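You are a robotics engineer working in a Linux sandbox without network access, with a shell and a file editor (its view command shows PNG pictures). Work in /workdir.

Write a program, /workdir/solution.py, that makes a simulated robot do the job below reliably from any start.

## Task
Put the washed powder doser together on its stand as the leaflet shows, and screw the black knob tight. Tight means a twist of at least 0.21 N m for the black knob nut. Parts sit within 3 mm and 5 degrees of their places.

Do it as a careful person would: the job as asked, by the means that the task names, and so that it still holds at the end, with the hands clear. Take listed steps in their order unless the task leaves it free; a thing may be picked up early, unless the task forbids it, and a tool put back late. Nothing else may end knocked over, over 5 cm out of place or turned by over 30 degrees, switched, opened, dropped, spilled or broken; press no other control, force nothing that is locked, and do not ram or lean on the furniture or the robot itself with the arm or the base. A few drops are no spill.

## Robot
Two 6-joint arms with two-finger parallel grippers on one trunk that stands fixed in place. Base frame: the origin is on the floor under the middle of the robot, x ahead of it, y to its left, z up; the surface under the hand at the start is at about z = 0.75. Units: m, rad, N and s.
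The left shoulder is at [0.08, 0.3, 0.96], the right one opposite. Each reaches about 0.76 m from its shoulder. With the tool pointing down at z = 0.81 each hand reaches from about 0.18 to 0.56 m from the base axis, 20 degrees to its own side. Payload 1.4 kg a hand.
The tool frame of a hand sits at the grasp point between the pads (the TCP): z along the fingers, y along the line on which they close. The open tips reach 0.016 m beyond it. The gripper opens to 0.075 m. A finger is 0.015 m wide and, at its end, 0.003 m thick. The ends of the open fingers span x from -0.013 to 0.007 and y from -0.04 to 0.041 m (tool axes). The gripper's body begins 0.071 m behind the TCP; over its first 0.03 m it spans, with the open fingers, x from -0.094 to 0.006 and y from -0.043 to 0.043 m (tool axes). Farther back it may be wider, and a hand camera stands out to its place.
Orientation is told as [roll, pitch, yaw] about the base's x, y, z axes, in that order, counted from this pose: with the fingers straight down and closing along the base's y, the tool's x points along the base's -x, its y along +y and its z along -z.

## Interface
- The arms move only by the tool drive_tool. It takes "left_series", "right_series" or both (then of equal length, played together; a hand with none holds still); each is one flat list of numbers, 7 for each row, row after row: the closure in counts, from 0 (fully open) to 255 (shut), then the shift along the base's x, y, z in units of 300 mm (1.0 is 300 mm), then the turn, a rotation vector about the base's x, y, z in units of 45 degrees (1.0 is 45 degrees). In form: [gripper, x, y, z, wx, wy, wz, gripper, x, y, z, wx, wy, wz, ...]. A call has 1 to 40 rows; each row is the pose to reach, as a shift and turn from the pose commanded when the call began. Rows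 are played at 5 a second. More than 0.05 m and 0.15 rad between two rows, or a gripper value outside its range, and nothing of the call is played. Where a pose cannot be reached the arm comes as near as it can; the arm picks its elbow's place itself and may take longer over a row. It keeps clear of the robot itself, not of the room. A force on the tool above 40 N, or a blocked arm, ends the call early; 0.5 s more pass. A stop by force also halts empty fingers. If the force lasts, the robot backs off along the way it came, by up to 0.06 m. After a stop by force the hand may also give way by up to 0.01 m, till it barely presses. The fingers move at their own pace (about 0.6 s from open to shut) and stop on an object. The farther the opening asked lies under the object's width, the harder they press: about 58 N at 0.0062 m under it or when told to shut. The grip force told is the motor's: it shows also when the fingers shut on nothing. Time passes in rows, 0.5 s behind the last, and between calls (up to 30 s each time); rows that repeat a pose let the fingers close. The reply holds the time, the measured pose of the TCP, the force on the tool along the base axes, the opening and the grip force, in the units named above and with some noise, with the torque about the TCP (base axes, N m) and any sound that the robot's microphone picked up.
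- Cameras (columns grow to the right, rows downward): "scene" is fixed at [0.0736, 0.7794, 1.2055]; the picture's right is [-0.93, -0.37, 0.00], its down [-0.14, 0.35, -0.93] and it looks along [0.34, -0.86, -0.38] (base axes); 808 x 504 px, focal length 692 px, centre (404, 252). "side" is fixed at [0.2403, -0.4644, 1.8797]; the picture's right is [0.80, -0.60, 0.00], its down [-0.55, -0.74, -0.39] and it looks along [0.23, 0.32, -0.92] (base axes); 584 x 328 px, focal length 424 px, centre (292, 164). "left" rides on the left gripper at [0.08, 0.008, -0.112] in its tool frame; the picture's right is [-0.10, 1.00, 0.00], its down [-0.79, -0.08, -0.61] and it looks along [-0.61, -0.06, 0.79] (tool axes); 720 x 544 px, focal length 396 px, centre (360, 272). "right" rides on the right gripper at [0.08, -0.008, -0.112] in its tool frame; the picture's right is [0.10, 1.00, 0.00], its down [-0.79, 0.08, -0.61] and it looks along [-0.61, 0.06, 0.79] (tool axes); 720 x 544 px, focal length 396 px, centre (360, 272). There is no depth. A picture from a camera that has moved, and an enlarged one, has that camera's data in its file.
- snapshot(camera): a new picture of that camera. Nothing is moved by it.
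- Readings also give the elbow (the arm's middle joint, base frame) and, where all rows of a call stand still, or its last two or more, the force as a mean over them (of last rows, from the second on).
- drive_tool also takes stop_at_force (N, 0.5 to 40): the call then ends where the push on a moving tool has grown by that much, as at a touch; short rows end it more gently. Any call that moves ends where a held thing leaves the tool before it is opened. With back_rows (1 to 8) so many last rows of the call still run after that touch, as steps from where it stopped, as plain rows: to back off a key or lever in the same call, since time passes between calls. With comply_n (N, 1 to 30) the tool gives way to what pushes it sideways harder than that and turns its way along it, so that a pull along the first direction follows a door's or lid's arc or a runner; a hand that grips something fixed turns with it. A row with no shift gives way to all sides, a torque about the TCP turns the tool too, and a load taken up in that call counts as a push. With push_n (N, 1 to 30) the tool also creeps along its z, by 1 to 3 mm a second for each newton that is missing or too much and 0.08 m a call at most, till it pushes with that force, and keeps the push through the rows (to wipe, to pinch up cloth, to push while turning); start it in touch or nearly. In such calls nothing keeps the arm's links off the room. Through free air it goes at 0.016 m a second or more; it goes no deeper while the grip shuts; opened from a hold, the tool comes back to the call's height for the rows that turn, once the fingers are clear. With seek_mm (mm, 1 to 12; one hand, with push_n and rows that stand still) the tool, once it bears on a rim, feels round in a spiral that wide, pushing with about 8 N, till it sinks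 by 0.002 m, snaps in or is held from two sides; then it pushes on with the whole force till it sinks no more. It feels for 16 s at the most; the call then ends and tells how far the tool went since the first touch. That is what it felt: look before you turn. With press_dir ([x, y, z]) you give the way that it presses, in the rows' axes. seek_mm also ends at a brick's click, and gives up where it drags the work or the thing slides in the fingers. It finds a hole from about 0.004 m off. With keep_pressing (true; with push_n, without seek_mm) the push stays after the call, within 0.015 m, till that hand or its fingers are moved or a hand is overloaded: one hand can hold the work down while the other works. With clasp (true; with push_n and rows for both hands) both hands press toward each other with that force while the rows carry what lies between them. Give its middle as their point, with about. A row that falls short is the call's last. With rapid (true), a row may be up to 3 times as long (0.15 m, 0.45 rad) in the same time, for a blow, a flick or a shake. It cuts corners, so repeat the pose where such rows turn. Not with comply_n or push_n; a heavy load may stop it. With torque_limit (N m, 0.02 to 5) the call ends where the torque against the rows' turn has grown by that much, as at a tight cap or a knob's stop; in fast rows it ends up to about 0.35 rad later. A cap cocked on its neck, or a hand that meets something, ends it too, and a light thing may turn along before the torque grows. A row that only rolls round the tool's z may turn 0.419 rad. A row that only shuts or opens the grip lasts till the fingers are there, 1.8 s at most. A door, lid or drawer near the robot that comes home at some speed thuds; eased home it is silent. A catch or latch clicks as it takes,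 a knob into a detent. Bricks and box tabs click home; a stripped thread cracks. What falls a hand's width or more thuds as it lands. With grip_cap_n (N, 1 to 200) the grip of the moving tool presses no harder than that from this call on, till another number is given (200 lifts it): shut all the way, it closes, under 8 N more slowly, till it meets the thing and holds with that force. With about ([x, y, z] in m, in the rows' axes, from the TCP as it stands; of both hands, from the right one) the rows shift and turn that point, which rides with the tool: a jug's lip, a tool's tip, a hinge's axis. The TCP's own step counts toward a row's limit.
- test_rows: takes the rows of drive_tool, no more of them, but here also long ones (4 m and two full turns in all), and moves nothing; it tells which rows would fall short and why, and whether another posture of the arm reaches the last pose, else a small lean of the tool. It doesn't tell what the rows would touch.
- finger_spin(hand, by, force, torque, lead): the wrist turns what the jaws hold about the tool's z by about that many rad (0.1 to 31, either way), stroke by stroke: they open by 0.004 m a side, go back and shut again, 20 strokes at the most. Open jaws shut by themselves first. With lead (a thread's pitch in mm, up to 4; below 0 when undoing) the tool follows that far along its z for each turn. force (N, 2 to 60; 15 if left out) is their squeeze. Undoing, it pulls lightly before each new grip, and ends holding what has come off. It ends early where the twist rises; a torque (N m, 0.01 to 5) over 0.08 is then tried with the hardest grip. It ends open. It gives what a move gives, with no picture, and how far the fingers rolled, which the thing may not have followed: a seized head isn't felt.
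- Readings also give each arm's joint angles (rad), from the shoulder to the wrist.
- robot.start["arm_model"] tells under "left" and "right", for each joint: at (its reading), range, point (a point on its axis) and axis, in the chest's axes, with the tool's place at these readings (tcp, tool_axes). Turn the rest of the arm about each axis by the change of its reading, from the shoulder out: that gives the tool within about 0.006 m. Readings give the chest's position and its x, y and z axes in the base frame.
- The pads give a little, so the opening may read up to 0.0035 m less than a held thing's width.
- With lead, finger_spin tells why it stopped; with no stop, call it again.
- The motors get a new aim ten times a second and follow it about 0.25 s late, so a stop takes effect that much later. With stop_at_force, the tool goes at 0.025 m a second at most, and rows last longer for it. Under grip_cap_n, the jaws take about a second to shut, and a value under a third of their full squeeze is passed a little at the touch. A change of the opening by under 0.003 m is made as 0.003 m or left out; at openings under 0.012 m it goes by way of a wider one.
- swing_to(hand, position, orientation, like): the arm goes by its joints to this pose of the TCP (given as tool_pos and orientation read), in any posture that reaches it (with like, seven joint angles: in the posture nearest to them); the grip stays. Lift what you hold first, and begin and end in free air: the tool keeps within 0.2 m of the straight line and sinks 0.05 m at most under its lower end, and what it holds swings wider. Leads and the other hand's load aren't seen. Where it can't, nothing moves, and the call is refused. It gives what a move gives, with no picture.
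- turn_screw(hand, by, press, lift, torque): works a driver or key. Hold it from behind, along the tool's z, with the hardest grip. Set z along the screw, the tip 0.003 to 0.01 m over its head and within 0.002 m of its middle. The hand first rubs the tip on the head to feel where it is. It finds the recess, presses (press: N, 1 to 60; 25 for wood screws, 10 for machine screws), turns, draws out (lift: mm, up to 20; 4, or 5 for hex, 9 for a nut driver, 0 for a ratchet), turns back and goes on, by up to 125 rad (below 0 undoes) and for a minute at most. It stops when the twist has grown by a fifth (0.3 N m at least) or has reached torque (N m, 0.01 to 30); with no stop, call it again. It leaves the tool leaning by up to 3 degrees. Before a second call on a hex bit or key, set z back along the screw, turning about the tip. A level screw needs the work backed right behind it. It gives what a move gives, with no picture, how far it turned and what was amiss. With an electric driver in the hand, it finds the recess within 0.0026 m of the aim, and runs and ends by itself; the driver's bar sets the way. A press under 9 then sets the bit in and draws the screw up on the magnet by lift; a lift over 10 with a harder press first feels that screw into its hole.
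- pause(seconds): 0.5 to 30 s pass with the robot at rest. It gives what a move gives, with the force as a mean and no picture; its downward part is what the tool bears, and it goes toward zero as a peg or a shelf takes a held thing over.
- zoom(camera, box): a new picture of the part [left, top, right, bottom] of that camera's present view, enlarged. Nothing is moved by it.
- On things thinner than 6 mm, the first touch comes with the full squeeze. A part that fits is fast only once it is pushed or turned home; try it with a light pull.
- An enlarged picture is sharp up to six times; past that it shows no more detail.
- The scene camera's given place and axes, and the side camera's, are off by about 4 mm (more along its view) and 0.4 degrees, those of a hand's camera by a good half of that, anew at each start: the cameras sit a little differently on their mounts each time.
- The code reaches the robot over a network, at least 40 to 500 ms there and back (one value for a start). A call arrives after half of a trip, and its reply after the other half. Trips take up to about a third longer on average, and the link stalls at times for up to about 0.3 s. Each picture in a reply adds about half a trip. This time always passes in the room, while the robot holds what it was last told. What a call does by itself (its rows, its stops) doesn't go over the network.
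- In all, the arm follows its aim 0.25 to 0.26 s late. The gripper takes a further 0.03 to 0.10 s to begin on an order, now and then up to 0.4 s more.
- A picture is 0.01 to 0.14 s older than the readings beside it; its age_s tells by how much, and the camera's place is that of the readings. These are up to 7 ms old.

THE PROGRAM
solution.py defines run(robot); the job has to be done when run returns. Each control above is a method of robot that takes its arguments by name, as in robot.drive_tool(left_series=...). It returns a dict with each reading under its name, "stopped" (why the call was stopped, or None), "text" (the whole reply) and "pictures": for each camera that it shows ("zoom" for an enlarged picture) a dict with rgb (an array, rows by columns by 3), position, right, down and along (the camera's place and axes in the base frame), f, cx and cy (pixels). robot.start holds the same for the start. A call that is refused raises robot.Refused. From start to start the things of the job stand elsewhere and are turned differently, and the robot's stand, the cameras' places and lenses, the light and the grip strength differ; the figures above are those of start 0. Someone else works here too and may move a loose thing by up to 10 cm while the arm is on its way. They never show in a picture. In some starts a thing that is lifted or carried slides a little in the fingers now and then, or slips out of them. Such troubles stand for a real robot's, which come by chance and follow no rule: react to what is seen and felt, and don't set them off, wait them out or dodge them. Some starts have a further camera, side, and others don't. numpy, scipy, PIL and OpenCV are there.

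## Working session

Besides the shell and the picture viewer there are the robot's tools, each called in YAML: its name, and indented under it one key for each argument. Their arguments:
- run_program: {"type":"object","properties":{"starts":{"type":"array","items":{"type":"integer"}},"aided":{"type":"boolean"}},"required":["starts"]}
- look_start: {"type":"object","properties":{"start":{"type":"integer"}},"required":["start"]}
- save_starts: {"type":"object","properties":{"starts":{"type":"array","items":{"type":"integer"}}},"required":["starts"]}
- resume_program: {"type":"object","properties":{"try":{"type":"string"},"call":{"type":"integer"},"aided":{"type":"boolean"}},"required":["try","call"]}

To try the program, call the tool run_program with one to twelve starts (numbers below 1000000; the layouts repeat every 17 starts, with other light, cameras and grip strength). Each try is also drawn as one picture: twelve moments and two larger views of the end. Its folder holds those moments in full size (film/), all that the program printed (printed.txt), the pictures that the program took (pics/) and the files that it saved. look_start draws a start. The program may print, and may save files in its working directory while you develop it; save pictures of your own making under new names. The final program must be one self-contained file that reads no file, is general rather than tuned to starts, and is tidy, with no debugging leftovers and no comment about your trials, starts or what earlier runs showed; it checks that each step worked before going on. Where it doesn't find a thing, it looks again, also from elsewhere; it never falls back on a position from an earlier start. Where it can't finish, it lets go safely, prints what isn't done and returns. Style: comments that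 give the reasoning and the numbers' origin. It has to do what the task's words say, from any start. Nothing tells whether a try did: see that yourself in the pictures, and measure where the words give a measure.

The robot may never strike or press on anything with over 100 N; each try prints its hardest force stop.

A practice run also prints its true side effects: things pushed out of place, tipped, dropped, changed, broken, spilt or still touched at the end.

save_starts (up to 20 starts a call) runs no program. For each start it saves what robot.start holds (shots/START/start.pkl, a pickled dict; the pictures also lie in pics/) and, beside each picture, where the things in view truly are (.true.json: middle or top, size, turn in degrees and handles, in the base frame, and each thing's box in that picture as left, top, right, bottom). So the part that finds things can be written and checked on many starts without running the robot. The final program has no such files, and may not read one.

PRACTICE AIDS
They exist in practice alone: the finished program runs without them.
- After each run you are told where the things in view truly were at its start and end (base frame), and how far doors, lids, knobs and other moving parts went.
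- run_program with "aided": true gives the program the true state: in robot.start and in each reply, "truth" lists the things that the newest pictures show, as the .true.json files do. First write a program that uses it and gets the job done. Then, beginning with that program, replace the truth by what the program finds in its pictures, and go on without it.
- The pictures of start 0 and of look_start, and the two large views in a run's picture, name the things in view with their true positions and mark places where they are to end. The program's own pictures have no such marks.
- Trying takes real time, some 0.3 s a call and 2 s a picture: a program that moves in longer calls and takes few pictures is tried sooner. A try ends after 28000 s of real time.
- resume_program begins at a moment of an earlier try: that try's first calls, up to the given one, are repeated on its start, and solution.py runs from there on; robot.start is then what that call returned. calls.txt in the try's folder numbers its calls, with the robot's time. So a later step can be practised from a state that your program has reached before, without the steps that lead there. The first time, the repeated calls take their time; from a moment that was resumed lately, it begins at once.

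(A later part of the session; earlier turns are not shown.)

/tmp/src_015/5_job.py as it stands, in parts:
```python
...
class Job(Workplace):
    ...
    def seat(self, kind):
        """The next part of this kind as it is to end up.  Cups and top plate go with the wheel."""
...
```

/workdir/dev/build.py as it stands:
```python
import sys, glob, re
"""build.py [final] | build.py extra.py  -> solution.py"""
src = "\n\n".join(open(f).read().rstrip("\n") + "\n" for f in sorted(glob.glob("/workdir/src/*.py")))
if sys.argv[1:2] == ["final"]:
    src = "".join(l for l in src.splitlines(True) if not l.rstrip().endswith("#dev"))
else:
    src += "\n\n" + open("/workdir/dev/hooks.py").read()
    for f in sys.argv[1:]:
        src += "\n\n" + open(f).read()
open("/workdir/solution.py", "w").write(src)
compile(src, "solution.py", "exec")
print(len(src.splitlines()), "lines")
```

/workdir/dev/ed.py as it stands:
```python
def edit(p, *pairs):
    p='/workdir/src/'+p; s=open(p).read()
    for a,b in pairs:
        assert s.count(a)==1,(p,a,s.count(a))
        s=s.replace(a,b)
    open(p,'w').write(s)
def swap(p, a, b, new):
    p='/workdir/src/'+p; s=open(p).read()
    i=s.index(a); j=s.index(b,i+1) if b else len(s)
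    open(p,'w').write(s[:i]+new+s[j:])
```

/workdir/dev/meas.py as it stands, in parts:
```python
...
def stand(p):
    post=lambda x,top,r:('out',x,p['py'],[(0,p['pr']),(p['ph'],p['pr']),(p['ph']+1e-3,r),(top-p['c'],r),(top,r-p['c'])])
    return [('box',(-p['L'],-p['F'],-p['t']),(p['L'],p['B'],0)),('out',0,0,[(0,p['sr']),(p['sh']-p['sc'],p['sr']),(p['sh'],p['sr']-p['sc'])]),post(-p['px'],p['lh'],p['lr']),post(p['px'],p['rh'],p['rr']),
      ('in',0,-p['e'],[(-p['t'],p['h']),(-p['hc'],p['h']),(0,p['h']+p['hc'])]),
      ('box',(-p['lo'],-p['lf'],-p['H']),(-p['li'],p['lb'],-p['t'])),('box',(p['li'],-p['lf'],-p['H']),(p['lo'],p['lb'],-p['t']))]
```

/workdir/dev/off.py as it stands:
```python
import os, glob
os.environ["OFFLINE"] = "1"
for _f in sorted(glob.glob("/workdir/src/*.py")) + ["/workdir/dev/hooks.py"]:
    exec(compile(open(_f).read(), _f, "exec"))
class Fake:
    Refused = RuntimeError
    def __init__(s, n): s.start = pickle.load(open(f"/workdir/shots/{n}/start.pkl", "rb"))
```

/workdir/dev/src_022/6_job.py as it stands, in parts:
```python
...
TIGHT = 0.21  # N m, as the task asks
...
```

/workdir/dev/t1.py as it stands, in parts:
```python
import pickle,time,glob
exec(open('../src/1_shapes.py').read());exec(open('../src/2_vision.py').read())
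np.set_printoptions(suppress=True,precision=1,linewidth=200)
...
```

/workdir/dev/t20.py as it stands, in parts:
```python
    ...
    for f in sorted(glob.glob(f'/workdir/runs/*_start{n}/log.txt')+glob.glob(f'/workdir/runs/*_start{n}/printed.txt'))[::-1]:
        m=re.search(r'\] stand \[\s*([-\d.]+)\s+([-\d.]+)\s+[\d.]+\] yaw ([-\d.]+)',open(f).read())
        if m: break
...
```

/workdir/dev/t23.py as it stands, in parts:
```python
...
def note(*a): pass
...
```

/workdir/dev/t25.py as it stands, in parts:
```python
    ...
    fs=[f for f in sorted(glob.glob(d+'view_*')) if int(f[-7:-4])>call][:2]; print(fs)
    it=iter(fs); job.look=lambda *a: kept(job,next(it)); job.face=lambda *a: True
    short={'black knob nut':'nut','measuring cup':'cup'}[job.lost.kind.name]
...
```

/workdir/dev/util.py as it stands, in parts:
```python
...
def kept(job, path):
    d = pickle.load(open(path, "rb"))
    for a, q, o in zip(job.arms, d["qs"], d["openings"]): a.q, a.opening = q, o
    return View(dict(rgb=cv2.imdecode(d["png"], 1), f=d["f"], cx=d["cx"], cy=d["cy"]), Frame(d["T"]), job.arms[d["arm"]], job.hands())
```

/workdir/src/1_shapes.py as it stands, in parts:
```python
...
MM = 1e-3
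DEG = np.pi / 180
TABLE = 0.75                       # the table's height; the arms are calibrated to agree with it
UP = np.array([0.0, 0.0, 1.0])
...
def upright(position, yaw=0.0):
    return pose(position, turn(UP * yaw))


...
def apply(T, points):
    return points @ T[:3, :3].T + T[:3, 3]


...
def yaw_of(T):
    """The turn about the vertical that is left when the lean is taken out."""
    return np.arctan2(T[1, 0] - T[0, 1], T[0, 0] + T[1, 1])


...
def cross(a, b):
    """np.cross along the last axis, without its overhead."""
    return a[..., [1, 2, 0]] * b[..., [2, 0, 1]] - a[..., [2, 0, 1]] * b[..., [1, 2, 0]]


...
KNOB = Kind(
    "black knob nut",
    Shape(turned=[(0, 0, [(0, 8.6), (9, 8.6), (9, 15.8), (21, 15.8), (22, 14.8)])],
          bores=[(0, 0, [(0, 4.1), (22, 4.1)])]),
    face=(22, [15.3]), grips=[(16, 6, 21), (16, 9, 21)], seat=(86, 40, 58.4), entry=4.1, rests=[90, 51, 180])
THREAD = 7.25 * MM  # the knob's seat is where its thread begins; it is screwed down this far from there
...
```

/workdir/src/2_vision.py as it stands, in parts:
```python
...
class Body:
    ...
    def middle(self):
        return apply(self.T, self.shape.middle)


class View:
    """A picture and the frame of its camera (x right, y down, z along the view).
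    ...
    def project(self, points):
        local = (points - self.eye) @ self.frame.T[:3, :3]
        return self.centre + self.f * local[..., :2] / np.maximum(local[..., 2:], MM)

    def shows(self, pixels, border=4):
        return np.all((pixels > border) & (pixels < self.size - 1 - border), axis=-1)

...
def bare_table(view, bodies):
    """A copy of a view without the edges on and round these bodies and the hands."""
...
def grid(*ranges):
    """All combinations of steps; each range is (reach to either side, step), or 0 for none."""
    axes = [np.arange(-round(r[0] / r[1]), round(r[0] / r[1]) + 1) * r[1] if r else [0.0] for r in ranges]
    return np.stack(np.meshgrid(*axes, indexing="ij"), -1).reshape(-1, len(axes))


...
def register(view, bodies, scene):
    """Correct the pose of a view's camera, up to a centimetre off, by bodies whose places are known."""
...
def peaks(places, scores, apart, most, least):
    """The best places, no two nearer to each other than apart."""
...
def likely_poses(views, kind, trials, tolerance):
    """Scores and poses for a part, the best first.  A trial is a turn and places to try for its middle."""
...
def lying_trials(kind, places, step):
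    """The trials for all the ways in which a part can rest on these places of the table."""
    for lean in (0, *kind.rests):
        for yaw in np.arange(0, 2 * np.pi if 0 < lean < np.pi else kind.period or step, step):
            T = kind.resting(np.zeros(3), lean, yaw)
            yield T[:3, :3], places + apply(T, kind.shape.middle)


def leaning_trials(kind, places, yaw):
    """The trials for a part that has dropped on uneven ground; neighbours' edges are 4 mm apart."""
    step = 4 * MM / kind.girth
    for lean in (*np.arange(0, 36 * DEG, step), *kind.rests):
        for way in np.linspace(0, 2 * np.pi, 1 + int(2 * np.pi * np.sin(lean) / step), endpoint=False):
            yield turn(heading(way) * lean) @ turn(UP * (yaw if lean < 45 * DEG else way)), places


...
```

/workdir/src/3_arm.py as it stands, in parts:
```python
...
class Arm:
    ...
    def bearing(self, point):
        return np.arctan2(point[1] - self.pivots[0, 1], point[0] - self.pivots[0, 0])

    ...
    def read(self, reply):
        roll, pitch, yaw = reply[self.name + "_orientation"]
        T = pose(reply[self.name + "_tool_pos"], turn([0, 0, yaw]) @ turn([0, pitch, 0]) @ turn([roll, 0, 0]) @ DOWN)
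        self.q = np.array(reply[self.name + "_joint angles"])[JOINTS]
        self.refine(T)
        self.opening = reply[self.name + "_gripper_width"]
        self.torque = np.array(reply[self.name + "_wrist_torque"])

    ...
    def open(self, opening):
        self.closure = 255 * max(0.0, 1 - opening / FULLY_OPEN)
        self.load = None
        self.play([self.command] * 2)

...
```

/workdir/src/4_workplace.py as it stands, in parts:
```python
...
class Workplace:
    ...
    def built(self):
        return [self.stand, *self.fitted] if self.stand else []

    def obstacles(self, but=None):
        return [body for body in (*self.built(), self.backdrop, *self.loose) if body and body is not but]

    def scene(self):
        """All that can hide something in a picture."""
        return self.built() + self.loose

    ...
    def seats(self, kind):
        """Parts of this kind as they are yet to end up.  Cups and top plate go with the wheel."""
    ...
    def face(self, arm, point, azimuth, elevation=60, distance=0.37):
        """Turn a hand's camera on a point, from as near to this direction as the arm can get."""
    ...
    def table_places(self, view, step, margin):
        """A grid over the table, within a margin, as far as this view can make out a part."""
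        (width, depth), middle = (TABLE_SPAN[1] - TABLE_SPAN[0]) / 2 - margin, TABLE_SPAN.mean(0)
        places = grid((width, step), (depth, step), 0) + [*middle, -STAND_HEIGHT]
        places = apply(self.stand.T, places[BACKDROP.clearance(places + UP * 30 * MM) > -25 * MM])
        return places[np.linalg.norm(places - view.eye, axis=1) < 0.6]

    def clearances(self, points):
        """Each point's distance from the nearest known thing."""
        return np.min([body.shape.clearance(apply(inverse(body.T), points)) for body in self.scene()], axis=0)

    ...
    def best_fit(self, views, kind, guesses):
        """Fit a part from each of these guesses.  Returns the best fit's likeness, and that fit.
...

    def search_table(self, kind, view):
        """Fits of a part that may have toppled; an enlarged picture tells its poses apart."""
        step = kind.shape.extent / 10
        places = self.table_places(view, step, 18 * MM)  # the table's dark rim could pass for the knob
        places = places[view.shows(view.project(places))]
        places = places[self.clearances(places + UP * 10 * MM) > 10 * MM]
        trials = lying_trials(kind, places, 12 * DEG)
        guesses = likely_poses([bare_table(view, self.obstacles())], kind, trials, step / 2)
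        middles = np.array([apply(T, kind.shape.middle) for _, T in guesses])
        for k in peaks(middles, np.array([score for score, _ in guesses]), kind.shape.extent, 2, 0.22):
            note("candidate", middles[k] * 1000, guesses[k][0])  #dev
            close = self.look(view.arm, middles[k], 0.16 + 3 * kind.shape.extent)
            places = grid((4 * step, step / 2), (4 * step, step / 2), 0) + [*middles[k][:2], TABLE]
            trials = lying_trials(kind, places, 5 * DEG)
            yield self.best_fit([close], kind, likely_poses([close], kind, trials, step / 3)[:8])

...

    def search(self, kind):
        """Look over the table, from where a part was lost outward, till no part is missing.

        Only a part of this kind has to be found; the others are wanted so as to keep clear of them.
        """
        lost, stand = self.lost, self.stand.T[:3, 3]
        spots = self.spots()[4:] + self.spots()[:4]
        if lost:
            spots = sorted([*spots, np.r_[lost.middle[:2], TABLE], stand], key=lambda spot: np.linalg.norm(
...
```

View /tmp/a.jpg

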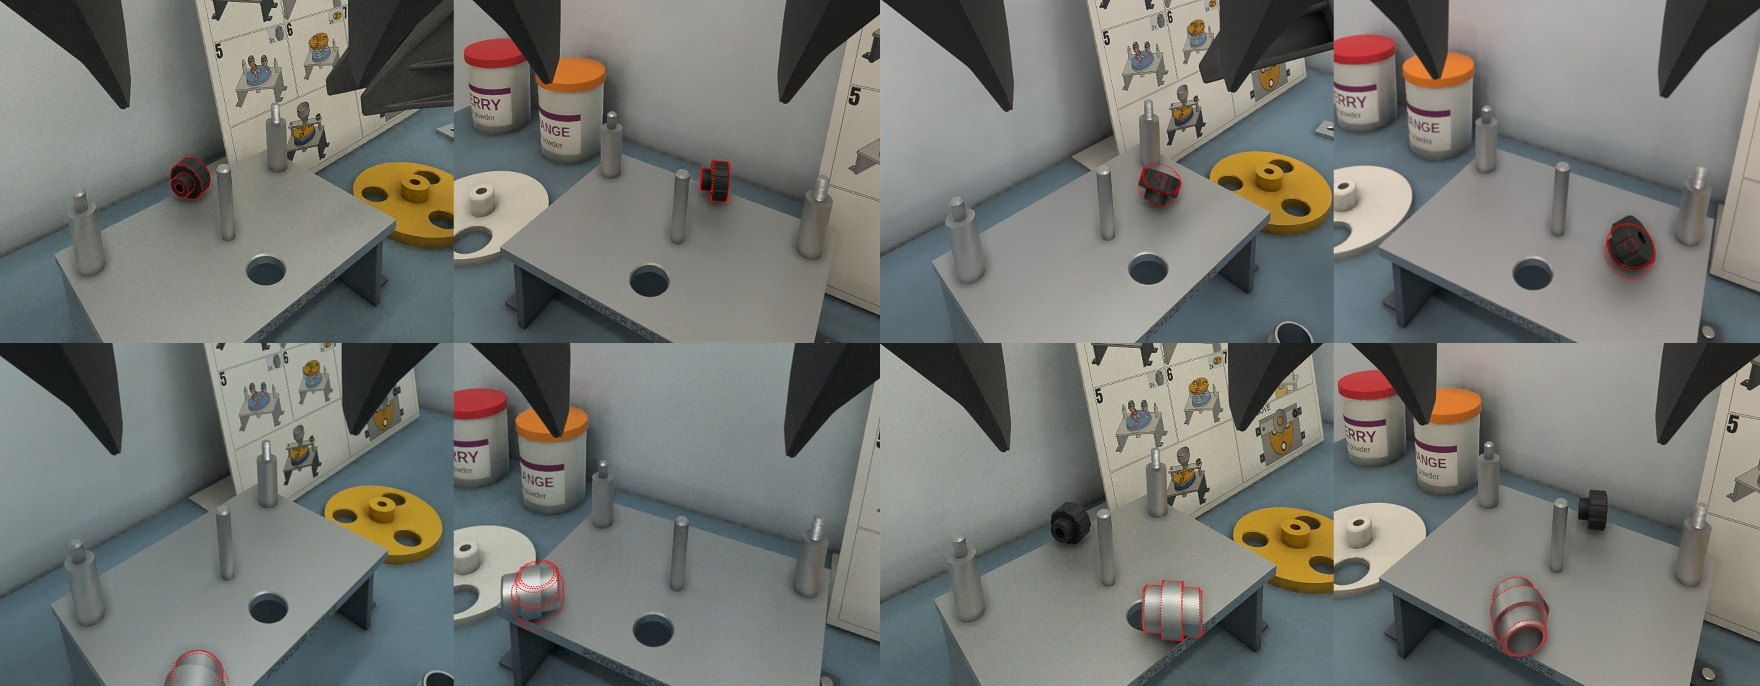

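```bash
cd /workdir && python3 - <<'EOF'
exec(open('dev/ed.py').read())
edit('1_shapes.py',("rests=[90, 51, 180]","rests=[90, 47, 180]"))
swap('2_vision.py',"def leaning_trials","    for lean in (*np.arange(0, 36",'''def leaning_trials(kind, places, step, yaw):
    """The trials for a part that has dropped on uneven ground, turned about as it was when it fell."""
''')
swap('4_workplace.py',"    def search_table(","    def search(self",'''    def closer_fits(self, views, kind, guesses, trials_round):
        """Fits at the two best places among these guesses; enlarged pictures tell a part's poses apart."""
        middles = np.array([apply(T, kind.shape.middle) for _, T in guesses])
        for k in peaks(middles, np.array([score for score, _ in guesses]), kind.shape.extent, 2, 0.18):
            note("candidate", middles[k] * 1000, guesses[k][0])  #dev
            close = [self.look(view.arm, middles[k], 0.12 + 3 * kind.shape.extent) for view in views]
            for enlarged, view in zip(close, views):
                enlarged.frame, enlarged.hands = view.frame, view.hands
            finer = likely_poses(close, kind, trials_round(middles[k]), kind.shape.extent / 30)
            yield self.best_fit(close, kind, finer[:8])

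    def search_table(self, kind, view):
        """Fits of a part that may have toppled."""
        step = kind.shape.extent / 10
        places = self.table_places(view, step, 18 * MM)  # the table's dark rim could pass for the knob
        places = places[view.shows(view.project(places))]
        places = places[self.clearances(places + UP * 10 * MM) > 10 * MM]
        trials = lying_trials(kind, places, 12 * DEG)
        guesses = likely_poses([bare_table(view, self.obstacles())], kind, trials, step / 2)
        around = grid((4 * step, step / 2), (4 * step, step / 2), 0)
        return self.closer_fits([view], kind, guesses,
                                lambda middle: lying_trials(kind, around + [*middle[:2], TABLE], 5 * DEG))

    def search_stand(self, lost):
        """Fits, by both cameras, of a part that may have dropped at its seat or anywhere on the stand."""
        kind, top = lost.kind, apply(self.stand.T, [0, -0.01, 0.02])
        for arm in self.arms:
            self.face(arm, top, arm.bearing(top), 40, 0.33)
        views = [self.look(arm, top, 0.35) for arm in self.arms]
        views = [view for view in views if view.shows(view.project(top), 100)]
        for view in views:
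            register(view, self.built(), self.scene())
            view.frame.covariance = None
        over_seat = grid((9 * MM, 3 * MM), (9 * MM, 3 * MM), (kind.entry / 2 + 6 * MM, 3 * MM)) + UP * kind.entry / 2
        over_seat = np.vstack([seat.middle + over_seat for seat in self.seats(kind)])
        over_stand = apply(self.stand.T, grid((0.11, 4 * MM), (0.08, 4 * MM), (0.044, 4 * MM)) + UP * 0.054)
        clear = self.clearances(over_stand)
        over_stand = over_stand[(clear < 0.7 * kind.shape.extent) & ((clear > 7 * MM) | (kind.girth > 0.03))]
        step, yaw, around = 4 * MM / kind.girth, yaw_of(lost.T), grid(*[(9 * MM, 1.8 * MM)] * 3)
        for places in (over_seat, over_stand):
            guesses = likely_poses(views, kind, leaning_trials(kind, places, step, yaw), 2 * MM)
            yield from self.closer_fits(views, kind, guesses,
                                        lambda middle: leaning_trials(kind, around + middle, min(step, 8 * DEG), yaw))

''')
EOF
cd dev; python3 - <<'EOF'
s=open('t25.py').read()
s=s.replace("job.look=lambda *a: kept(job,next(it));","""V=[kept(job,f) for f in fs]
    def look(arm,at,width,V=V):
        v=V[job.arms.index(arm)]
        if width>.3: return v
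        k=.32/width; c=v.project(at)
        M=np.array([[k,0,359.5-k*c[0]],[0,k,271.5-k*c[1]]]); cc=M@[*v.centre,1]
        return View(dict(rgb=cv2.warpAffine(v.rgb,M,(720,544),flags=cv2.INTER_CUBIC),f=v.f*k,cx=cc[0]+.5,cy=cc[1]+.5),v.frame,arm,v.hands)
    job.look=look;""")
open('t25.py','w').write(s)
EOF
python3 t25.py | grep -v "^\['" | cut -c1-130 | grep -v "^0"
```

```text
   truth nut 631,-156,851 y-163 t90 [-11.7  56.0  16.0]
[0 0s] candidate [ 599.3 -259.8  915.4] 0.33
[0 2s] best_fit black knob nut 0.00 [ 607.6 -258.7  908.5] [ 608.0 -247.7  908.3] yaw -2.2 lean 89.1 (np.float64(0.329514791210795
[0 2s] candidate [ 611.3 -244.8  897.4] 0.25
[0 3s] best_fit black knob nut 0.26 [ 612.5 -237.5  897.4] [ 613.4 -226.6  897.2] yaw -4.7 lean 89.1 (np.float64(0.252300879866722
[0 5s] candidate [ 644.2 -117.1  845.0] 0.54
[0 6s] best_fit black knob nut 0.37 [ 645.3 -120.4  842.5] [ 639.4 -119.6  833.3] yaw 18.7 lean 32.9 (np.float64(0.386937942716684
[0 6s] candidate [ 632.9 -172.1  849.0] 0.48
[0 7s] best_fit black knob nut 0.63 [ 631.1 -171.4  850.9] [ 628.3 -160.8  850.9] yaw 15.2 lean 90.1 (np.float64(0.707930477825290
   truth nut 613,-37,849 y-169 t46 [31.9  5.0 14.0]
[1 7s] candidate [664.4 -85.6 909.4] 0.25
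[1 8s] best_fit black knob nut 0.00 [653.7 -93.0 915.8] [652.7 -82.1 915.7] yaw 5.0 lean 89.4 (np.float64(0.2313931129226129), np.
[1 10s] candidate [610.9 -57.6 845.0] 0.60
[1 11s] best_fit black knob nut 0.62 [608.8 -57.2 848.4] [605.4 -50.1 840.8] yaw 24.4 lean 46.2 (np.float64(0.7270075114308678), n
[1 11s] candidate [597.8   5.2 905.0] 0.48
[1 13s] best_fit black knob nut 0.31 [595.3   2.1 907.5] [589.4   1.3 898.3] yaw 2.2 lean 33.2 (np.float64(0.24856607965578445), n
   truth cup 497,-49,768 y-50 t0 [  69.3 -131.2  -67.0]
   truth cup 464,-157,768 y-103 t0 [ 165.9 -189.7  -67.0]
   truth cup 532,106,851 y54 t90 [-72.4 -59.2  16.0]
[2 13s] candidate [571.4  43.6 817.8] 0.43
[2 14s] best_fit measuring cup 0.29 [568.5  40.8 817.4] [569.8  41.1 799.9] yaw 135.3 lean 4.3 (np.float64(0.5446972334920268), np
[2 16s] candidate [599.1 147.4 861.0] 0.34
[2 17s] best_fit measuring cup 0.15 [591.0 146.2 868.2] [599.9 145.5 853.0] yaw 131.8 lean 30.4 (np.float64(0.14710022517849863), 
[2 17s] candidate [527.5 104.5 849.0] 0.34
[2 18s] best_fit measuring cup 0.39 [527.6 110.7 851.1] [513.3 121.1 851.0] yaw 54.0 lean 89.7 (np.float64(0.46270493580142286), n
   truth cup 512,-143,851 y-54 t90 [ -9.0 -63.7  16.0]
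   truth cup 370,-254,768 y-59 t0 [ 119.7 -189.9  -67.0]
   truth cup 431,38,768 y-95 t180 [-177.8 -167.7  -67.0]
[3 19s] candidate [ 525.3 -158.0  820.8] 0.45
[3 20s] best_fit measuring cup 0.28 [ 524.2 -157.1  824.8] [ 533.5 -155.6  809.9] yaw -1.1 lean 32.3 (np.float64(0.340622136321181
[3 21s] candidate [ 513.9 -156.4  849.0] 0.62
[3 23s] best_fit measuring cup 0.66 [ 512.7 -156.1  851.2] [ 527.1 -146.0  851.0] yaw -55.0 lean 89.3 (np.float64(0.89627564383085
[3 23s] candidate [ 621.5 -106.0  853.0] 0.45
[3 24s] best_fit measuring cup 0.30 [ 617.9 -109.7  854.4] [ 608.5 -107.6  839.6] yaw 3.6 lean 33.1 (np.float64(0.2639113554867803
```

```bash
cd /workdir && python3 dev/build.py dev/state.py dev/r2.py; rm -rf runs/023_*; df -h /workdir | tail -1; du -sh runs; cat > dev/ov.sh <<'EOF'
#!/bin/bash
for d in /workdir/runs/$1_start*; do echo "== ${d##*_start}"; grep -h "TROUBLE\|IMPASSE\|FOUND\|wide\|TIGHT \|blocked\|out of reach\|Error" $d/log.txt | sed -e 's/lead.*stopped in/ stopped in/' -e 's/TIGHT \[.*\(.\{32\}\)$/TIGHT ..\1/' | cut -c1-150; done; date
EOF
chmod +x dev/ov.sh
```

```text
2236 lines
/dev/vda        252G  5.7G   76G   7% /
4.2G	runs
```

run_program:
  starts: [40,41,42,43,44,45,46,47]
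  aided: true

```text
start 40: the program ran to its end; ended at 940 s after 445 calls; force stops 0; side effects: none; picture: runs/025_start40/film.png
truly, at the start (base frame, m): outlet spout middle [0.384, -0.002, 0.772], turned -96.0 degrees; white wear plate middle [0.608, 0.071, 0.765], turned -61.0 degrees; blue cup wheel middle [0.517, 0.182, 0.762], turned -76.0 degrees; measuring cup middle [0.475, -0.163, 0.768], turned -115.0 degrees; measuring cup middle [0.37, -0.254, 0.768], turned -59.0 degrees; measuring cup middle [0.349, -0.394, 0.768], turned -132.0 degrees; yellow top plate middle [0.536, -0.373, 0.764], turned -114.0 degrees; powder hopper middle [0.478, -0.521, 0.791], turned -18.0 degrees; black knob nut middle [0.45, -0.037, 0.761], turned 69.0 degrees; leaflet middle [0.688, -0.449, 0.899], turned -95.0 degrees; berry powder tub middle [0.766, 0.184, 0.806], turned -99.0 degrees; orange powder tub middle [0.752, 0.06, 0.806], turned -111.0 degrees
truly, at the end (base frame, m): outlet spout middle [0.534, -0.142, 0.821], turned -122.0 degrees; white wear plate middle [0.573, -0.147, 0.85], turned -96.0 degrees; blue cup wheel middle [0.573, -0.147, 0.855], turned -97.0 degrees; measuring cup middle [0.598, -0.115, 0.861], turned -82.0 degrees; measuring cup middle [0.59, -0.184, 0.861], turned -97.0 degrees; measuring cup middle [0.534, -0.143, 0.861], turned -80.0 degrees; yellow top plate middle [0.574, -0.146, 0.881], turned -96.0 degrees; powder hopper middle [0.613, -0.151, 0.921], turned 84.0 degrees; black knob nut middle [0.603, -0.236, 0.897], turned 60.0 degrees; leaflet middle [0.688, -0.449, 0.899], turned -95.0 degrees
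DONE

start 41: the program ran to its end; ended at 882 s after 471 calls; force stops 0; side effects: none; picture: runs/025_start41/film.png
truly, at the start (base frame, m): outlet spout middle [0.435, 0.211, 0.772], turned -58.0 degrees; white wear plate middle [0.559, 0.276, 0.765], turned -45.0 degrees; blue cup wheel middle [0.393, 0.34, 0.762], turned -63.0 degrees; measuring cup middle [0.43, -0.04, 0.768], turned -82.0 degrees; measuring cup middle [0.451, -0.112, 0.768], turned -80.0 degrees; measuring cup middle [0.508, -0.131, 0.768], turned -80.0 degrees; yellow top plate middle [0.623, -0.148, 0.764], turned -80.0 degrees; powder hopper middle [0.62, -0.365, 0.791], turned 23.0 degrees; black knob nut middle [0.41, 0.132, 0.761], turned 126.0 degrees; berry powder tub middle [0.669, 0.43, 0.806], turned -79.0 degrees; orange powder tub middle [0.699, 0.308, 0.806], turned -91.0 degrees; leaflet middle [0.826, -0.223, 0.899], turned -74.0 degrees
truly, at the end (base frame, m): outlet spout middle [0.563, 0.043, 0.821], turned -73.0 degrees; white wear plate middle [0.602, 0.052, 0.85], turned -76.0 degrees; blue cup wheel middle [0.602, 0.052, 0.855], turned -76.0 degrees; measuring cup middle [0.613, 0.09, 0.861], turned -87.0 degrees; measuring cup middle [0.564, 0.042, 0.861], turned -55.0 degrees; measuring cup middle [0.63, 0.023, 0.861], turned -75.0 degrees; yellow top plate middle [0.603, 0.052, 0.881], turned -76.0 degrees; powder hopper middle [0.641, 0.063, 0.921], turned 104.0 degrees; black knob nut middle [0.662, -0.021, 0.897], turned 92.0 degrees; berry powder tub middle [0.669, 0.43, 0.806], turned -79.0 degrees; orange powder tub middle [0.699, 0.308, 0.806], turned -91.0 degrees
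DONE

start 42: the program ran to its end; ended at 888 s after 426 calls; force stops 0; side effects: none; picture: runs/025_start42/film.png
truly, at the start (base frame, m): outlet spout middle [0.384, 0.065, 0.772], turned -80.0 degrees; white wear plate middle [0.584, 0.12, 0.765], turned -56.0 degrees; blue cup wheel middle [0.454, 0.215, 0.762], turned -80.0 degrees; measuring cup middle [0.395, -0.19, 0.768], turned -64.0 degrees; measuring cup middle [0.485, -0.226, 0.768], turned -84.0 degrees; measuring cup middle [0.375, -0.349, 0.768], turned -118.0 degrees; yellow top plate middle [0.564, -0.338, 0.764], turned -109.0 degrees; powder hopper middle [0.48, -0.5, 0.791], turned 4.0 degrees; black knob nut middle [0.41, -0.081, 0.761], turned 77.0 degrees; leaflet middle [0.722, -0.422, 0.899], turned -91.0 degrees; berry powder tub middle [0.73, 0.248, 0.806], turned -94.0 degrees; orange powder tub middle [0.729, 0.123, 0.806], turned -106.0 degrees
truly, at the end (base frame, m): outlet spout middle [0.532, -0.1, 0.821], turned -110.0 degrees; white wear plate middle [0.572, -0.1, 0.85], turned -90.0 degrees; blue cup wheel middle [0.572, -0.1, 0.855], turned -91.0 degrees; measuring cup middle [0.592, -0.135, 0.861], turned -84.0 degrees; measuring cup middle [0.593, -0.066, 0.861], turned -54.0 degrees; measuring cup middle [0.532, -0.1, 0.861], turned -88.0 degrees; yellow top plate middle [0.572, -0.1, 0.881], turned -91.0 degrees; powder hopper middle [0.612, -0.1, 0.921], turned 89.0 degrees; black knob nut middle [0.611, -0.187, 0.897], turned 67.0 degrees; leaflet middle [0.722, -0.422, 0.899], turned -91.0 degrees
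DONE

start 43: the program ran to its end; ended at 852 s after 429 calls; force stops 0; side effects: none; picture: runs/025_start43/film.png
truly, at the start (base frame, m): outlet spout middle [0.406, 0.185, 0.772], turned -55.0 degrees; white wear plate middle [0.563, 0.217, 0.765], turned -47.0 degrees; blue cup wheel middle [0.439, 0.296, 0.762], turned -79.0 degrees; measuring cup middle [0.42, -0.085, 0.768], turned -56.0 degrees; measuring cup middle [0.413, -0.157, 0.768], turned -68.0 degrees; measuring cup middle [0.5, -0.293, 0.768], turned -76.0 degrees; yellow top plate middle [0.6, -0.192, 0.764], turned -97.0 degrees; powder hopper middle [0.542, -0.366, 0.791], turned 11.0 degrees; black knob nut middle [0.375, 0.107, 0.761], turned 78.0 degrees; berry powder tub middle [0.688, 0.366, 0.806], turned -85.0 degrees; orange powder tub middle [0.705, 0.242, 0.806], turned -97.0 degrees; leaflet middle [0.78, -0.298, 0.899], turned -82.0 degrees
truly, at the end (base frame, m): outlet spout middle [0.544, -0.008, 0.821], turned -85.0 degrees; white wear plate middle [0.584, -0.002, 0.85], turned -82.0 degrees; blue cup wheel middle [0.583, -0.002, 0.855], turned -81.0 degrees; measuring cup middle [0.598, 0.035, 0.861], turned -58.0 degrees; measuring cup middle [0.608, -0.033, 0.861], turned -57.0 degrees; measuring cup middle [0.544, -0.008, 0.861], turned -45.0 degrees; yellow top plate middle [0.584, -0.002, 0.881], turned -81.0 degrees; powder hopper middle [0.623, 0.003, 0.921], turned 98.0 degrees; black knob nut middle [0.635, -0.082, 0.897], turned 47.0 degrees; berry powder tub middle [0.688, 0.366, 0.806], turned -85.0 degrees; orange powder tub middle [0.705, 0.242, 0.806], turned -97.0 degrees
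DONE

start 44: the program ran to its end; ended at 1016 s after 423 calls; force stops 0; side effects: none; picture: runs/025_start44/film.png
truly, at the start (base frame, m): outlet spout middle [0.449, 0.012, 0.772], turned -67.0 degrees; white wear plate middle [0.589, 0.009, 0.765], turned -68.0 degrees; blue cup wheel middle [0.475, 0.14, 0.762], turned -89.0 degrees; measuring cup middle [0.453, -0.204, 0.768], turned -78.0 degrees; measuring cup middle [0.358, -0.37, 0.768], turned -108.0 degrees; measuring cup middle [0.303, -0.456, 0.768], turned -87.0 degrees; yellow top plate middle [0.497, -0.413, 0.764], turned -120.0 degrees; powder hopper middle [0.441, -0.597, 0.791], turned -4.0 degrees; black knob nut middle [0.389, -0.062, 0.761], turned 117.0 degrees; leaflet middle [0.641, -0.532, 0.899], turned -101.0 degrees; berry powder tub middle [0.757, 0.119, 0.806], turned -103.0 degrees
truly, at the end (base frame, m): outlet spout middle [0.502, -0.19, 0.821], turned -98.0 degrees; white wear plate middle [0.541, -0.197, 0.85], turned -100.0 degrees; blue cup wheel middle [0.541, -0.197, 0.855], turned -100.0 degrees; measuring cup middle [0.502, -0.19, 0.861], turned -39.0 degrees; measuring cup middle [0.567, -0.167, 0.861], turned -29.0 degrees; measuring cup middle [0.555, -0.235, 0.861], turned 1.0 degrees; yellow top plate middle [0.542, -0.198, 0.881], turned -100.0 degrees; powder hopper middle [0.581, -0.205, 0.921], turned 80.0 degrees; black knob nut middle [0.565, -0.289, 0.897], turned 109.0 degrees; leaflet middle [0.641, -0.532, 0.899], turned -101.0 degrees
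DONE

start 45: the program ran to its end; ended at 945 s after 417 calls; force stops 0; side effects: none; picture: runs/025_start45/film.png
truly, at the start (base frame, m): outlet spout middle [0.497, 0.004, 0.772], turned -111.0 degrees; white wear plate middle [0.626, -0.019, 0.765], turned -70.0 degrees; blue cup wheel middle [0.529, 0.114, 0.762], turned -87.0 degrees; measuring cup middle [0.341, -0.315, 0.768], turned -76.0 degrees; measuring cup middle [0.393, -0.361, 0.768], turned -132.0 degrees; measuring cup middle [0.384, -0.419, 0.768], turned -74.0 degrees; yellow top plate middle [0.502, -0.444, 0.764], turned -121.0 degrees; powder hopper middle [0.436, -0.592, 0.791], turned -9.0 degrees; black knob nut middle [0.396, -0.119, 0.761], turned 60.0 degrees; leaflet middle [0.627, -0.572, 0.899], turned -103.0 degrees
truly, at the end (base frame, m): outlet spout middle [0.522, -0.219, 0.821], turned -145.0 degrees; white wear plate middle [0.561, -0.229, 0.85], turned -104.0 degrees; blue cup wheel middle [0.562, -0.229, 0.855], turned -105.0 degrees; measuring cup middle [0.523, -0.219, 0.861], turned -70.0 degrees; measuring cup middle [0.59, -0.2, 0.861], turned -87.0 degrees; measuring cup middle [0.572, -0.268, 0.861], turned -85.0 degrees; yellow top plate middle [0.561, -0.229, 0.881], turned -105.0 degrees; powder hopper middle [0.6, -0.239, 0.921], turned 75.0 degrees; black knob nut middle [0.578, -0.322, 0.897], turned 68.0 degrees; leaflet middle [0.627, -0.572, 0.899], turned -103.0 degrees
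DONE

start 46: the program ran to its end; ended at 913 s after 427 calls; force stops 0; side effects: none; picture: runs/025_start46/film.png
truly, at the start (base frame, m): outlet spout middle [0.392, 0.223, 0.772], turned -107.0 degrees; white wear plate middle [0.541, 0.275, 0.765], turned -42.0 degrees; blue cup wheel middle [0.407, 0.351, 0.762], turned -58.0 degrees; measuring cup middle [0.486, -0.101, 0.768], turned -64.0 degrees; measuring cup middle [0.452, -0.052, 0.768], turned -61.0 degrees; measuring cup middle [0.479, -0.188, 0.768], turned -108.0 degrees; yellow top plate middle [0.628, -0.178, 0.764], turned -93.0 degrees; powder hopper middle [0.611, -0.358, 0.791], turned 17.0 degrees; black knob nut middle [0.374, 0.119, 0.761], turned 91.0 degrees; orange powder tub middle [0.681, 0.311, 0.806], turned -92.0 degrees; berry powder tub middle [0.654, 0.433, 0.806], turned -80.0 degrees; leaflet middle [0.797, -0.242, 0.899], turned -78.0 degrees
truly, at the end (base frame, m): outlet spout middle [0.54, 0.049, 0.821], turned -115.0 degrees; white wear plate middle [0.579, 0.057, 0.85], turned -77.0 degrees; blue cup wheel middle [0.579, 0.057, 0.855], turned -78.0 degrees; measuring cup middle [0.606, 0.028, 0.861], turned -51.0 degrees; measuring cup middle [0.591, 0.095, 0.861], turned -77.0 degrees; measuring cup middle [0.539, 0.049, 0.861], turned -88.0 degrees; yellow top plate middle [0.579, 0.057, 0.881], turned -78.0 degrees; powder hopper middle [0.618, 0.066, 0.921], turned 103.0 degrees; black knob nut middle [0.636, -0.017, 0.897], turned 70.0 degrees; berry powder tub middle [0.654, 0.433, 0.806], turned -80.0 degrees; orange powder tub middle [0.681, 0.311, 0.806], turned -92.0 degrees
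DONE

start 47: the program ran to its end; ended at 1082 s after 498 calls; force stops 0; side effects: none; picture: runs/025_start47/film.png
truly, at the start (base frame, m): outlet spout middle [0.399, 0.224, 0.772], turned -89.0 degrees; white wear plate middle [0.544, 0.301, 0.765], turned -47.0 degrees; blue cup wheel middle [0.414, 0.349, 0.762], turned -56.0 degrees; measuring cup middle [0.422, -0.071, 0.768], turned -50.0 degrees; measuring cup middle [0.465, -0.183, 0.768], turned -79.0 degrees; measuring cup middle [0.509, -0.139, 0.768], turned -94.0 degrees; yellow top plate middle [0.637, -0.158, 0.764], turned -96.0 degrees; powder hopper middle [0.581, -0.338, 0.791], turned 20.0 degrees; black knob nut middle [0.469, 0.153, 0.761], turned 102.0 degrees; orange powder tub middle [0.69, 0.317, 0.806], turned -92.0 degrees; berry powder tub middle [0.661, 0.439, 0.806], turned -80.0 degrees; leaflet middle [0.816, -0.227, 0.899], turned -78.0 degrees
truly, at the end (base frame, m): outlet spout middle [0.552, 0.053, 0.821], turned -172.0 degrees; white wear plate middle [0.591, 0.063, 0.85], turned -77.0 degrees; blue cup wheel middle [0.591, 0.063, 0.855], turned -77.0 degrees; measuring cup middle [0.618, 0.033, 0.861], turned -21.0 degrees; measuring cup middle [0.603, 0.101, 0.861], turned -80.0 degrees; measuring cup middle [0.552, 0.054, 0.861], turned -78.0 degrees; yellow top plate middle [0.591, 0.063, 0.881], turned -77.0 degrees; powder hopper middle [0.63, 0.072, 0.921], turned 103.0 degrees; black knob nut middle [0.649, -0.012, 0.897], turned 82.0 degrees; berry powder tub middle [0.661, 0.439, 0.806], turned -80.0 degrees; orange powder tub middle [0.69, 0.317, 0.806], turned -92.0 degrees
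DONE
```

```bash
/workdir/dev/ov.sh 025
```

```text
== 40
[214 638s] wide 0.41 0.94 [ 573.8 -158.4  891.2] yaw 25.5 lean 2.3
[441 1247s] TIGHT ..5 22.5 12.5 25.5 31.5 63.5] 0.06
== 41
[467 1206s] TIGHT ..0 10.0 12.0 34.0 35.0 53.0] 0.06
== 42
[422 1208s] TIGHT ...0  11.0  28.0  34.0  50.0] 0.06
== 43
[32 137s] TROUBLE the outlet spout is no longer where it was seen
[36 143s] FOUND outlet spout [338.2 184.7 750.9] yaw -0.0 lean 0.3 [338.1 184.6 772.9] 0.74
[288 763s] wide 0.69 0.69 [624.9 -74.4 901.6] yaw -11.2 lean 0.1
[425 1141s] TIGHT ..0  6.0 23.0 25.0 35.0 37.0] 0.06
== 44
[419 1317s] TIGHT ..5 -9.5  0.5  7.5 20.5 52.5] 0.07
== 45
[413 1253s] TIGHT ..0  2.0  1.0  3.0  6.0 45.0] 0.06
== 46
[281 839s] wide 0.64 0.89 [622.8 -17.5 893.6] yaw -7.8 lean 0.1
[423 1256s] TIGHT ..0 21.0 11.0  8.0 31.0 38.0] 0.05
== 47
[32 142s] TROUBLE the outlet spout is no longer where it was seen
[44 159s] FOUND outlet spout [331.7 267.0 766.4] yaw -118.6 lean 81.0 [312.6 277.4 769.9] 0.71
[62 244s] TROUBLE a pose is out of reach
[494 1429s] TIGHT ..0 -4.0  4.0 15.0 12.0 52.0] 0.05
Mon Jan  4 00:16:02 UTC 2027
```

```bash
cd /workdir; awk -F'[[ ]' '$2>=28 && $2<=66' runs/025_start47/log.txt | sed -e 's/lead \[[^]]*\]//' -e 's/truth.*\(spout [0-9,-]* y[-0-9]* t[0-9]*\).*/truth \1/' -e 's/truth [a-z]* [0-9].*;.*/truth -/' | cut -c1-175
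```

```text
[28 50s]     truth spout 399,224,772 y-89 t0
[28 51s] fingers right [-0.0  1.0  0.3] 0.97
[28 51s] stand [581.5  76.3 835.0] yaw -74.8 lean 0.0 [(array([-39.0,  24.1, -24.2, 108.8, -30.2, -30.3]), array([ 0.8,  0.2,  1.6,  3.0, -2.7,  0.5])), (array([ 20.9,  -4.9, 
[28 63s] vote powder hopper [ 583.6 -327.0  749.7] yaw 21.7 lean 0.5 390.62
[28 83s] vote white wear plate [522.7 312.2 754.4] yaw -44.5 lean 0.4 332.58
[28 83s] vote white wear plate [522.6 312.2 754.4] yaw -44.5 lean 0.4 323.28
[28 94s] vote yellow top plate [ 633.2 -141.2  747.2] yaw 26.4 lean 0.3 434.58
[28 94s] vote yellow top plate [ 635.0 -145.1  748.7] yaw 26.7 lean 0.1 338.93
[28 99s] vote blue cup wheel [390.9 358.5 753.6] yaw 66.2 lean 0.3 320.27
[28 103s] vote outlet spout [386.9 229.7 750.5] yaw 0.0 lean 0.2 125.64
[28 109s] vote measuring cup [ 460.3 -174.1  749.3] yaw -0.0 lean 0.1 92.42
[28 109s] vote measuring cup [413.5 -62.6 750.2] yaw 0.0 lean 0.2 90.91
[28 109s] vote measuring cup [ 502.0 -130.1  750.6] yaw 0.0 lean 0.1 74.16
[28 109s] vote measuring cup [ 463.4 -175.5  750.0] yaw 0.0 lean 0.0 8.73
[28 109s] vote measuring cup [ 513.5 -125.1  749.8] yaw -0.0 lean 0.1 1.02
[28 112s] vote black knob nut [458.9 161.1 750.1] yaw 0.0 lean 0.2 117.53
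[28 112s] CHECKPOINT 0 call 28
[28 126s] PLAN outlet spout 3.94 left [17.0 34.5 43.0] tilt 25.00 from [386.9 229.7 750.5] yaw 0.0 lean 0.2 to [542.9  65.8 799.0] yaw -4.8 lean 0.0
[29 137s]   drive left 2 t=82 [306.4 309.6 965.5] w=48.0 g=0  F [1.3 0.0 1.2] Mz -0.02  
[30 139s]   drive left 11 t=84 [371.2 233.9 857.7] w=48.0 g=0  F [-0.2  0.3  0.6] Mz -0.03  
[31 140s]     truth spout 333,271,765 y-115 t81
[31 140s] recheck outlet spout [398.9 222.9 750.0] yaw 0.0 lean 0.0 was [386.9 229.7 750.5] yaw 0.0 lean 0.2 0.00 185.03
[32 142s]   drive left 13 t=88 [356.5 235.5 914.5] w=48.0 g=0  F [ 1.9  0.6 -0.4] Mz -0.01  
[32 142s] TROUBLE the outlet spout is no longer where it was seen
[32 142s] CHECKPOINT lost32 call 32
[33 143s]   drive left 8 t=90 [320.2 229.5 973.6] w=48.0 g=0  F [-0.9  0.2 -0.2] Mz -0.03  
[34 144s]   drive left 2 t=92 [320.1 229.4 973.7] w=75.0 g=0  F [-0.3  0.3 -0.4] Mz -0.02  
[35 144s]     truth spout 333,271,765 y-115 t81
[35 146s] candidate [336.8 288.5 764.8] 0.28
[36 147s]     truth spout 333,271,765 y-115 t81
[36 147s] best_fit outlet spout 0.30 [334.9 286.3 770.7] [351.2 300.7 767.5] yaw -48.7 lean 81.7 (np.float64(0.38375552401421376), np.float64(351.0362417096194)) [29.9 29.7 27
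[36 147s] candidate [370.6  -9.7 764.8] 0.25
[37 148s]     truth spout 333,271,765 y-115 t81
[37 149s] best_fit outlet spout 0.29 [361.3   2.2 760.8] [381.6  10.5 759.0] yaw -67.8 lean 85.3 (np.float64(0.2219215746652019), np.float64(314.5884715985985)) [27.9 25.7 21.
[38 150s]   drive left 4 t=96 [339.0 227.6 975.1] w=75.0 g=0  F [-1.1  0.2 -1.1] Mz 0.03  
[39 151s]     truth spout 333,271,765 y-115 t81
[39 152s] candidate [366.9  16.4 764.8] 0.31
[40 153s]     truth spout 333,271,765 y-115 t81
[40 153s] best_fit outlet spout 0.18 [366.8  11.6 765.4] [345.2   7.8 765.6] yaw 99.4 lean 90.4 (np.float64(0.1957642482594725), np.float64(341.3941225535316)) [11.4 17.2 11.4
[40 153s] candidate [462.9 383.5 764.8] 0.25
[41 154s]     truth spout 333,271,765 y-115 t81
[41 155s] best_fit outlet spout 0.32 [467.3 383.2 759.5] [456.6 402.5 758.9] yaw 28.8 lean 88.5 (np.float64(0.3430225938001289), np.float64(272.93045066332445)) [31.1 26.3 27.
[42 156s]   drive left 7 t=102 [307.1 308.4 967.4] w=75.0 g=0  F [ 1.4 -0.8  0.4] Mz -0.01  
[43 157s]     truth spout 333,271,765 y-115 t81
[43 158s] candidate [313.4 275.3 764.8] 0.49
[44 159s]     truth spout 333,271,765 y-115 t81
[44 159s] best_fit outlet spout 0.71 [312.6 277.4 769.9] [331.7 267.0 766.4] yaw -118.6 lean 81.0 (np.float64(0.8672350232139411), np.float64(345.19930466772746)) [52.1 70.6 4
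[44 159s] FOUND outlet spout [331.7 267.0 766.4] yaw -118.6 lean 81.0 [312.6 277.4 769.9] 0.71
[44 196s] PLAN outlet spout 1.95 left [17.0 34.5 43.0] tilt 75.00 from [331.7 267.0 766.4] yaw -118.6 lean 81.0 to [439.7 -15.1 761.7] yaw 180.0 lean 82.0
[45 211s]   drive left 2 t=134 [305.6 308.6 967.5] w=48.0 g=0  F [ 1.4 -0.2  0.4] Mz 0.03  
[46 213s]   drive left 11 t=137 [294.7 287.9 842.3] w=48.0 g=0  F [0.2 0.6 0.9] Mz 0.00  
[47 214s]     truth spout 333,271,765 y-115 t81
[47 214s] recheck outlet spout [333.1 265.3 763.6] yaw -118.9 lean 80.8 was [331.7 267.0 766.4] yaw -118.6 lean 81.0 0.82 178.17
[48 215s]   drive left 7 t=140 [296.2 284.9 816.8] w=48.0 g=0  F [0.5 0.2 0.6] Mz -0.01  
[48 215s] arrive left [ 1  1  1 -1  1  1] [ 0.6  0.3 -0.1  0.2  6.9  2.8]
[49 216s]     truth spout 333,271,765 y-115 t81
[49 216s] recheck outlet spout [333.4 265.9 763.0] yaw -118.7 lean 80.6 was [333.1 265.3 763.6] yaw -118.9 lean 80.8 0.79 181.67
[50 217s]   drive left 7 t=142 [299.3 284.6 779.7] w=48.0 g=0  F [ 0.3 -0.3  0.7] Mz -0.03  
[51 218s]     truth spout 333,271,765 y-115 t81
[51 218s] recheck outlet spout [333.5 266.1 761.7] yaw -118.7 lean 80.4 was [333.4 265.9 763.0] yaw -118.7 lean 80.6 0.82 252.49
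[51 218s] grasp miss [-0.5  0.3 -0.7]
[52 219s]   drive left 3 t=144 [298.5 284.5 779.0] w=33.1 g=40  F [-0.1  0.4  0.5] Mz -0.03  
[53 221s]   drive left 7 t=147 [298.3 284.9 812.5] w=33.1 g=40  F [-0.6 -0.3 -1.1] Mz 0.01  
[54 225s]   drive left 18 t=151 [439.0  24.7 807.4] w=33.1 g=41  F [-2.1  2.6  0.1] Mz 0.00  
[55 228s]   drive left 11 t=154 [439.0  24.8 775.3] w=33.1 g=41  F [-1.6  1.4  2.7] Mz 0.01  
[56 229s]   drive left 2 t=155 [440.2  25.7 778.1] w=33.1 g=41  F [-2.9  2.5 -0.4] Mz -0.03  
[57 230s]   drive left 2 t=156 [440.4  25.8 778.2] w=49.0 g=0  F [-1.5  1.0  0.3] Mz -0.01  
[58 232s]   drive left 14 t=160 [440.1  27.9 834.7] w=49.0 g=0  F [ 1.2 -0.6 -0.7] Mz 0.01  
[58 234s] PLAN outlet spout 11.14 right [17.0 34.5 43.0] tilt 65.00 from [439.7 -15.1 761.7] yaw 180.0 lean 82.0 to [542.9  65.8 799.0] yaw 155.2 lean 0.0
[59 236s]   drive right 2 t=163 [ 439.5 -311.2  976.6] w=48.0 g=0  F [-0.3  0.5  0.5] Mz -0.01  
[60 240s]   drive left 28 t=169 [ 328.8  382.0 1022.0] w=49.0 g=0  F [ 0.3 -0.5  0.0] Mz -0.04  
[61 243s]   drive right 24 t=175 [418.2  40.5 833.9] w=48.0 g=0  F [-2.5 -4.2  0.2] Mz -0.03  
[62 244s]     truth spout 453,-3,765 y-175 t81
[62 244s] recheck outlet spout [438.6 -15.5 770.3] yaw 179.6 lean 83.6 was [439.7 -15.1 761.7] yaw 180.0 lean 82.0 0.55 112.09
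[62 244s] TROUBLE a pose is out of reach
[62 251s] PLAN outlet spout 4.31 left [17.0 34.5 43.0] tilt 35.00 from [438.6 -15.5 770.3] yaw 179.6 lean 83.6 to [439.7   6.7 750.0] yaw 140.0 lean 0.0
[63 255s]   drive left 2 t=183 [ 328.8  382.0 1022.0] w=49.0 g=0  F [0.4 0.4 0.8] Mz -0.02  
[64 258s]   drive right 26 t=189 [ 328.7 -379.7 1019.5] w=48.0 g=0  F [ 1.0 -0.4  1.4] Mz 0.01  
[65 262s]   drive left 28 t=195 [439.8  58.4 832.6] w=49.0 g=0  F [-3.5  1.7  0.1] Mz 0.02  
[66 263s]     truth spout 453,-3,765 y-175 t81
[66 263s] recheck outlet spout [443.5 -19.3 760.6] yaw 179.7 lean 82.3 was [438.6 -15.5 770.3] yaw 179.6 lean 83.6 0.78 206.91
```

```bash
cd /workdir/dev; cat > t26.py <<'EOF'
exec(open('off.py').read())
import re,sys
for f in sorted(g for r in sys.argv[1:] for g in glob.glob('/workdir/runs/%s_start*/log.txt'%r)):
    s=open(f).read()
    if ' TIGHT ' not in s: continue
    m=re.search(r'\] stand \[\s*([-\d.]+)\s+([-\d.]+)\s+[\d.]+\] yaw ([-\d.]+)',s)
    post=apply(upright([float(m[1])/1e3,float(m[2])/1e3,0],float(m[3])*DEG),KNOB.seat)
    L=[l for l in s[:s.index(' TIGHT ')].split('\n') if 'drive' in l][-5:]
    out=[]
    for l in L:
        P=np.array(re.search(r't=\d+ \[([^\]]*)\]',l)[1].split(),float)/1e3; F=np.array(re.search(r'F \[([^\]]*)\]',l)[1].split(),float); M=float(re.search(r'Mz ([-\d.]+)',l)[1])
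        out.append('%.2f>%.2f'%(M,M+np.cross(P-post,F)[2]))
    print(f[14:25],' '.join(out),'F',F,'lever %.0f'%(np.linalg.norm((P-post)[:2])*1e3),re.search(r'w=\S+ g=\d+',l)[0])
EOF
python3 t26.py 024 025
```

```text
024_start14 0.05>0.07 -0.01>-0.01 0.00>0.01 0.23>0.28 0.62>0.69 F [ 8.6  1.6 -1.0] lever 9 w=30.2 g=55
024_start24 0.31>0.35 0.29>0.32 0.13>0.14 0.21>0.24 0.46>0.47 F [-9.2 -7.4  6.4] lever 17 w=28.8 g=54
024_start27 0.08>0.09 0.18>0.19 0.20>0.21 0.29>0.30 0.42>0.43 F [ 3.6 -1.0 -0.6] lever 9 w=30.1 g=52
024_start28 0.01>0.02 0.25>0.28 0.21>0.23 0.27>0.29 0.44>0.47 F [ 3.4 -1.1 -0.3] lever 9 w=30.1 g=50
024_start30 0.03>0.06 0.05>0.08 0.06>0.08 0.12>0.14 0.45>0.47 F [ 1.7 -1.3  1.0] lever 11 w=30.9 g=53
024_start35 0.08>0.10 0.11>0.13 0.12>0.13 0.27>0.27 0.44>0.46 F [ 4.0 -0.5 -0.6] lever 13 w=30.7 g=51
024_start8/ 0.09>0.10 0.15>0.18 0.25>0.28 0.40>0.44 0.44>0.48 F [7.2 0.0 0.3] lever 8 w=30.4 g=53
025_start40 0.28>0.31 0.18>0.21 0.31>0.34 0.37>0.39 0.69>0.73 F [ 3.7 -2.3 -0.4] lever 10 w=30.2 g=54
025_start41 0.16>0.19 0.18>0.20 0.40>0.43 0.41>0.42 0.59>0.62 F [-1.9 -2.4  1.2] lever 13 w=30.0 g=54
025_start42 0.12>0.12 0.17>0.20 0.34>0.38 0.40>0.43 0.56>0.60 F [ 5.7 -1.3  0.8] lever 9 w=30.2 g=54
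025_start43 0.12>0.12 0.29>0.30 0.31>0.30 0.41>0.41 0.43>0.43 F [ 2.3 -0.6 -0.5] lever 10 w=30.1 g=54
025_start44 -0.03>-0.01 0.07>0.09 0.14>0.16 0.27>0.30 0.59>0.62 F [ 8.0 -1.1 -1.6] lever 9 w=31.1 g=52
025_start45 0.08>0.08 0.07>0.06 0.09>0.09 0.12>0.11 0.51>0.53 F [-0.2 -2.1  0.9] lever 10 w=30.6 g=49
025_start46 0.26>0.30 0.16>0.19 0.13>0.15 0.36>0.41 0.43>0.45 F [3.5 0.5 0.3] lever 10 w=30.0 g=46
025_start47 0.01>0.03 0.09>0.10 0.20>0.21 0.17>0.17 0.57>0.58 F [ 3.8  1.7 -0.5] lever 12 w=30.1 g=53
```

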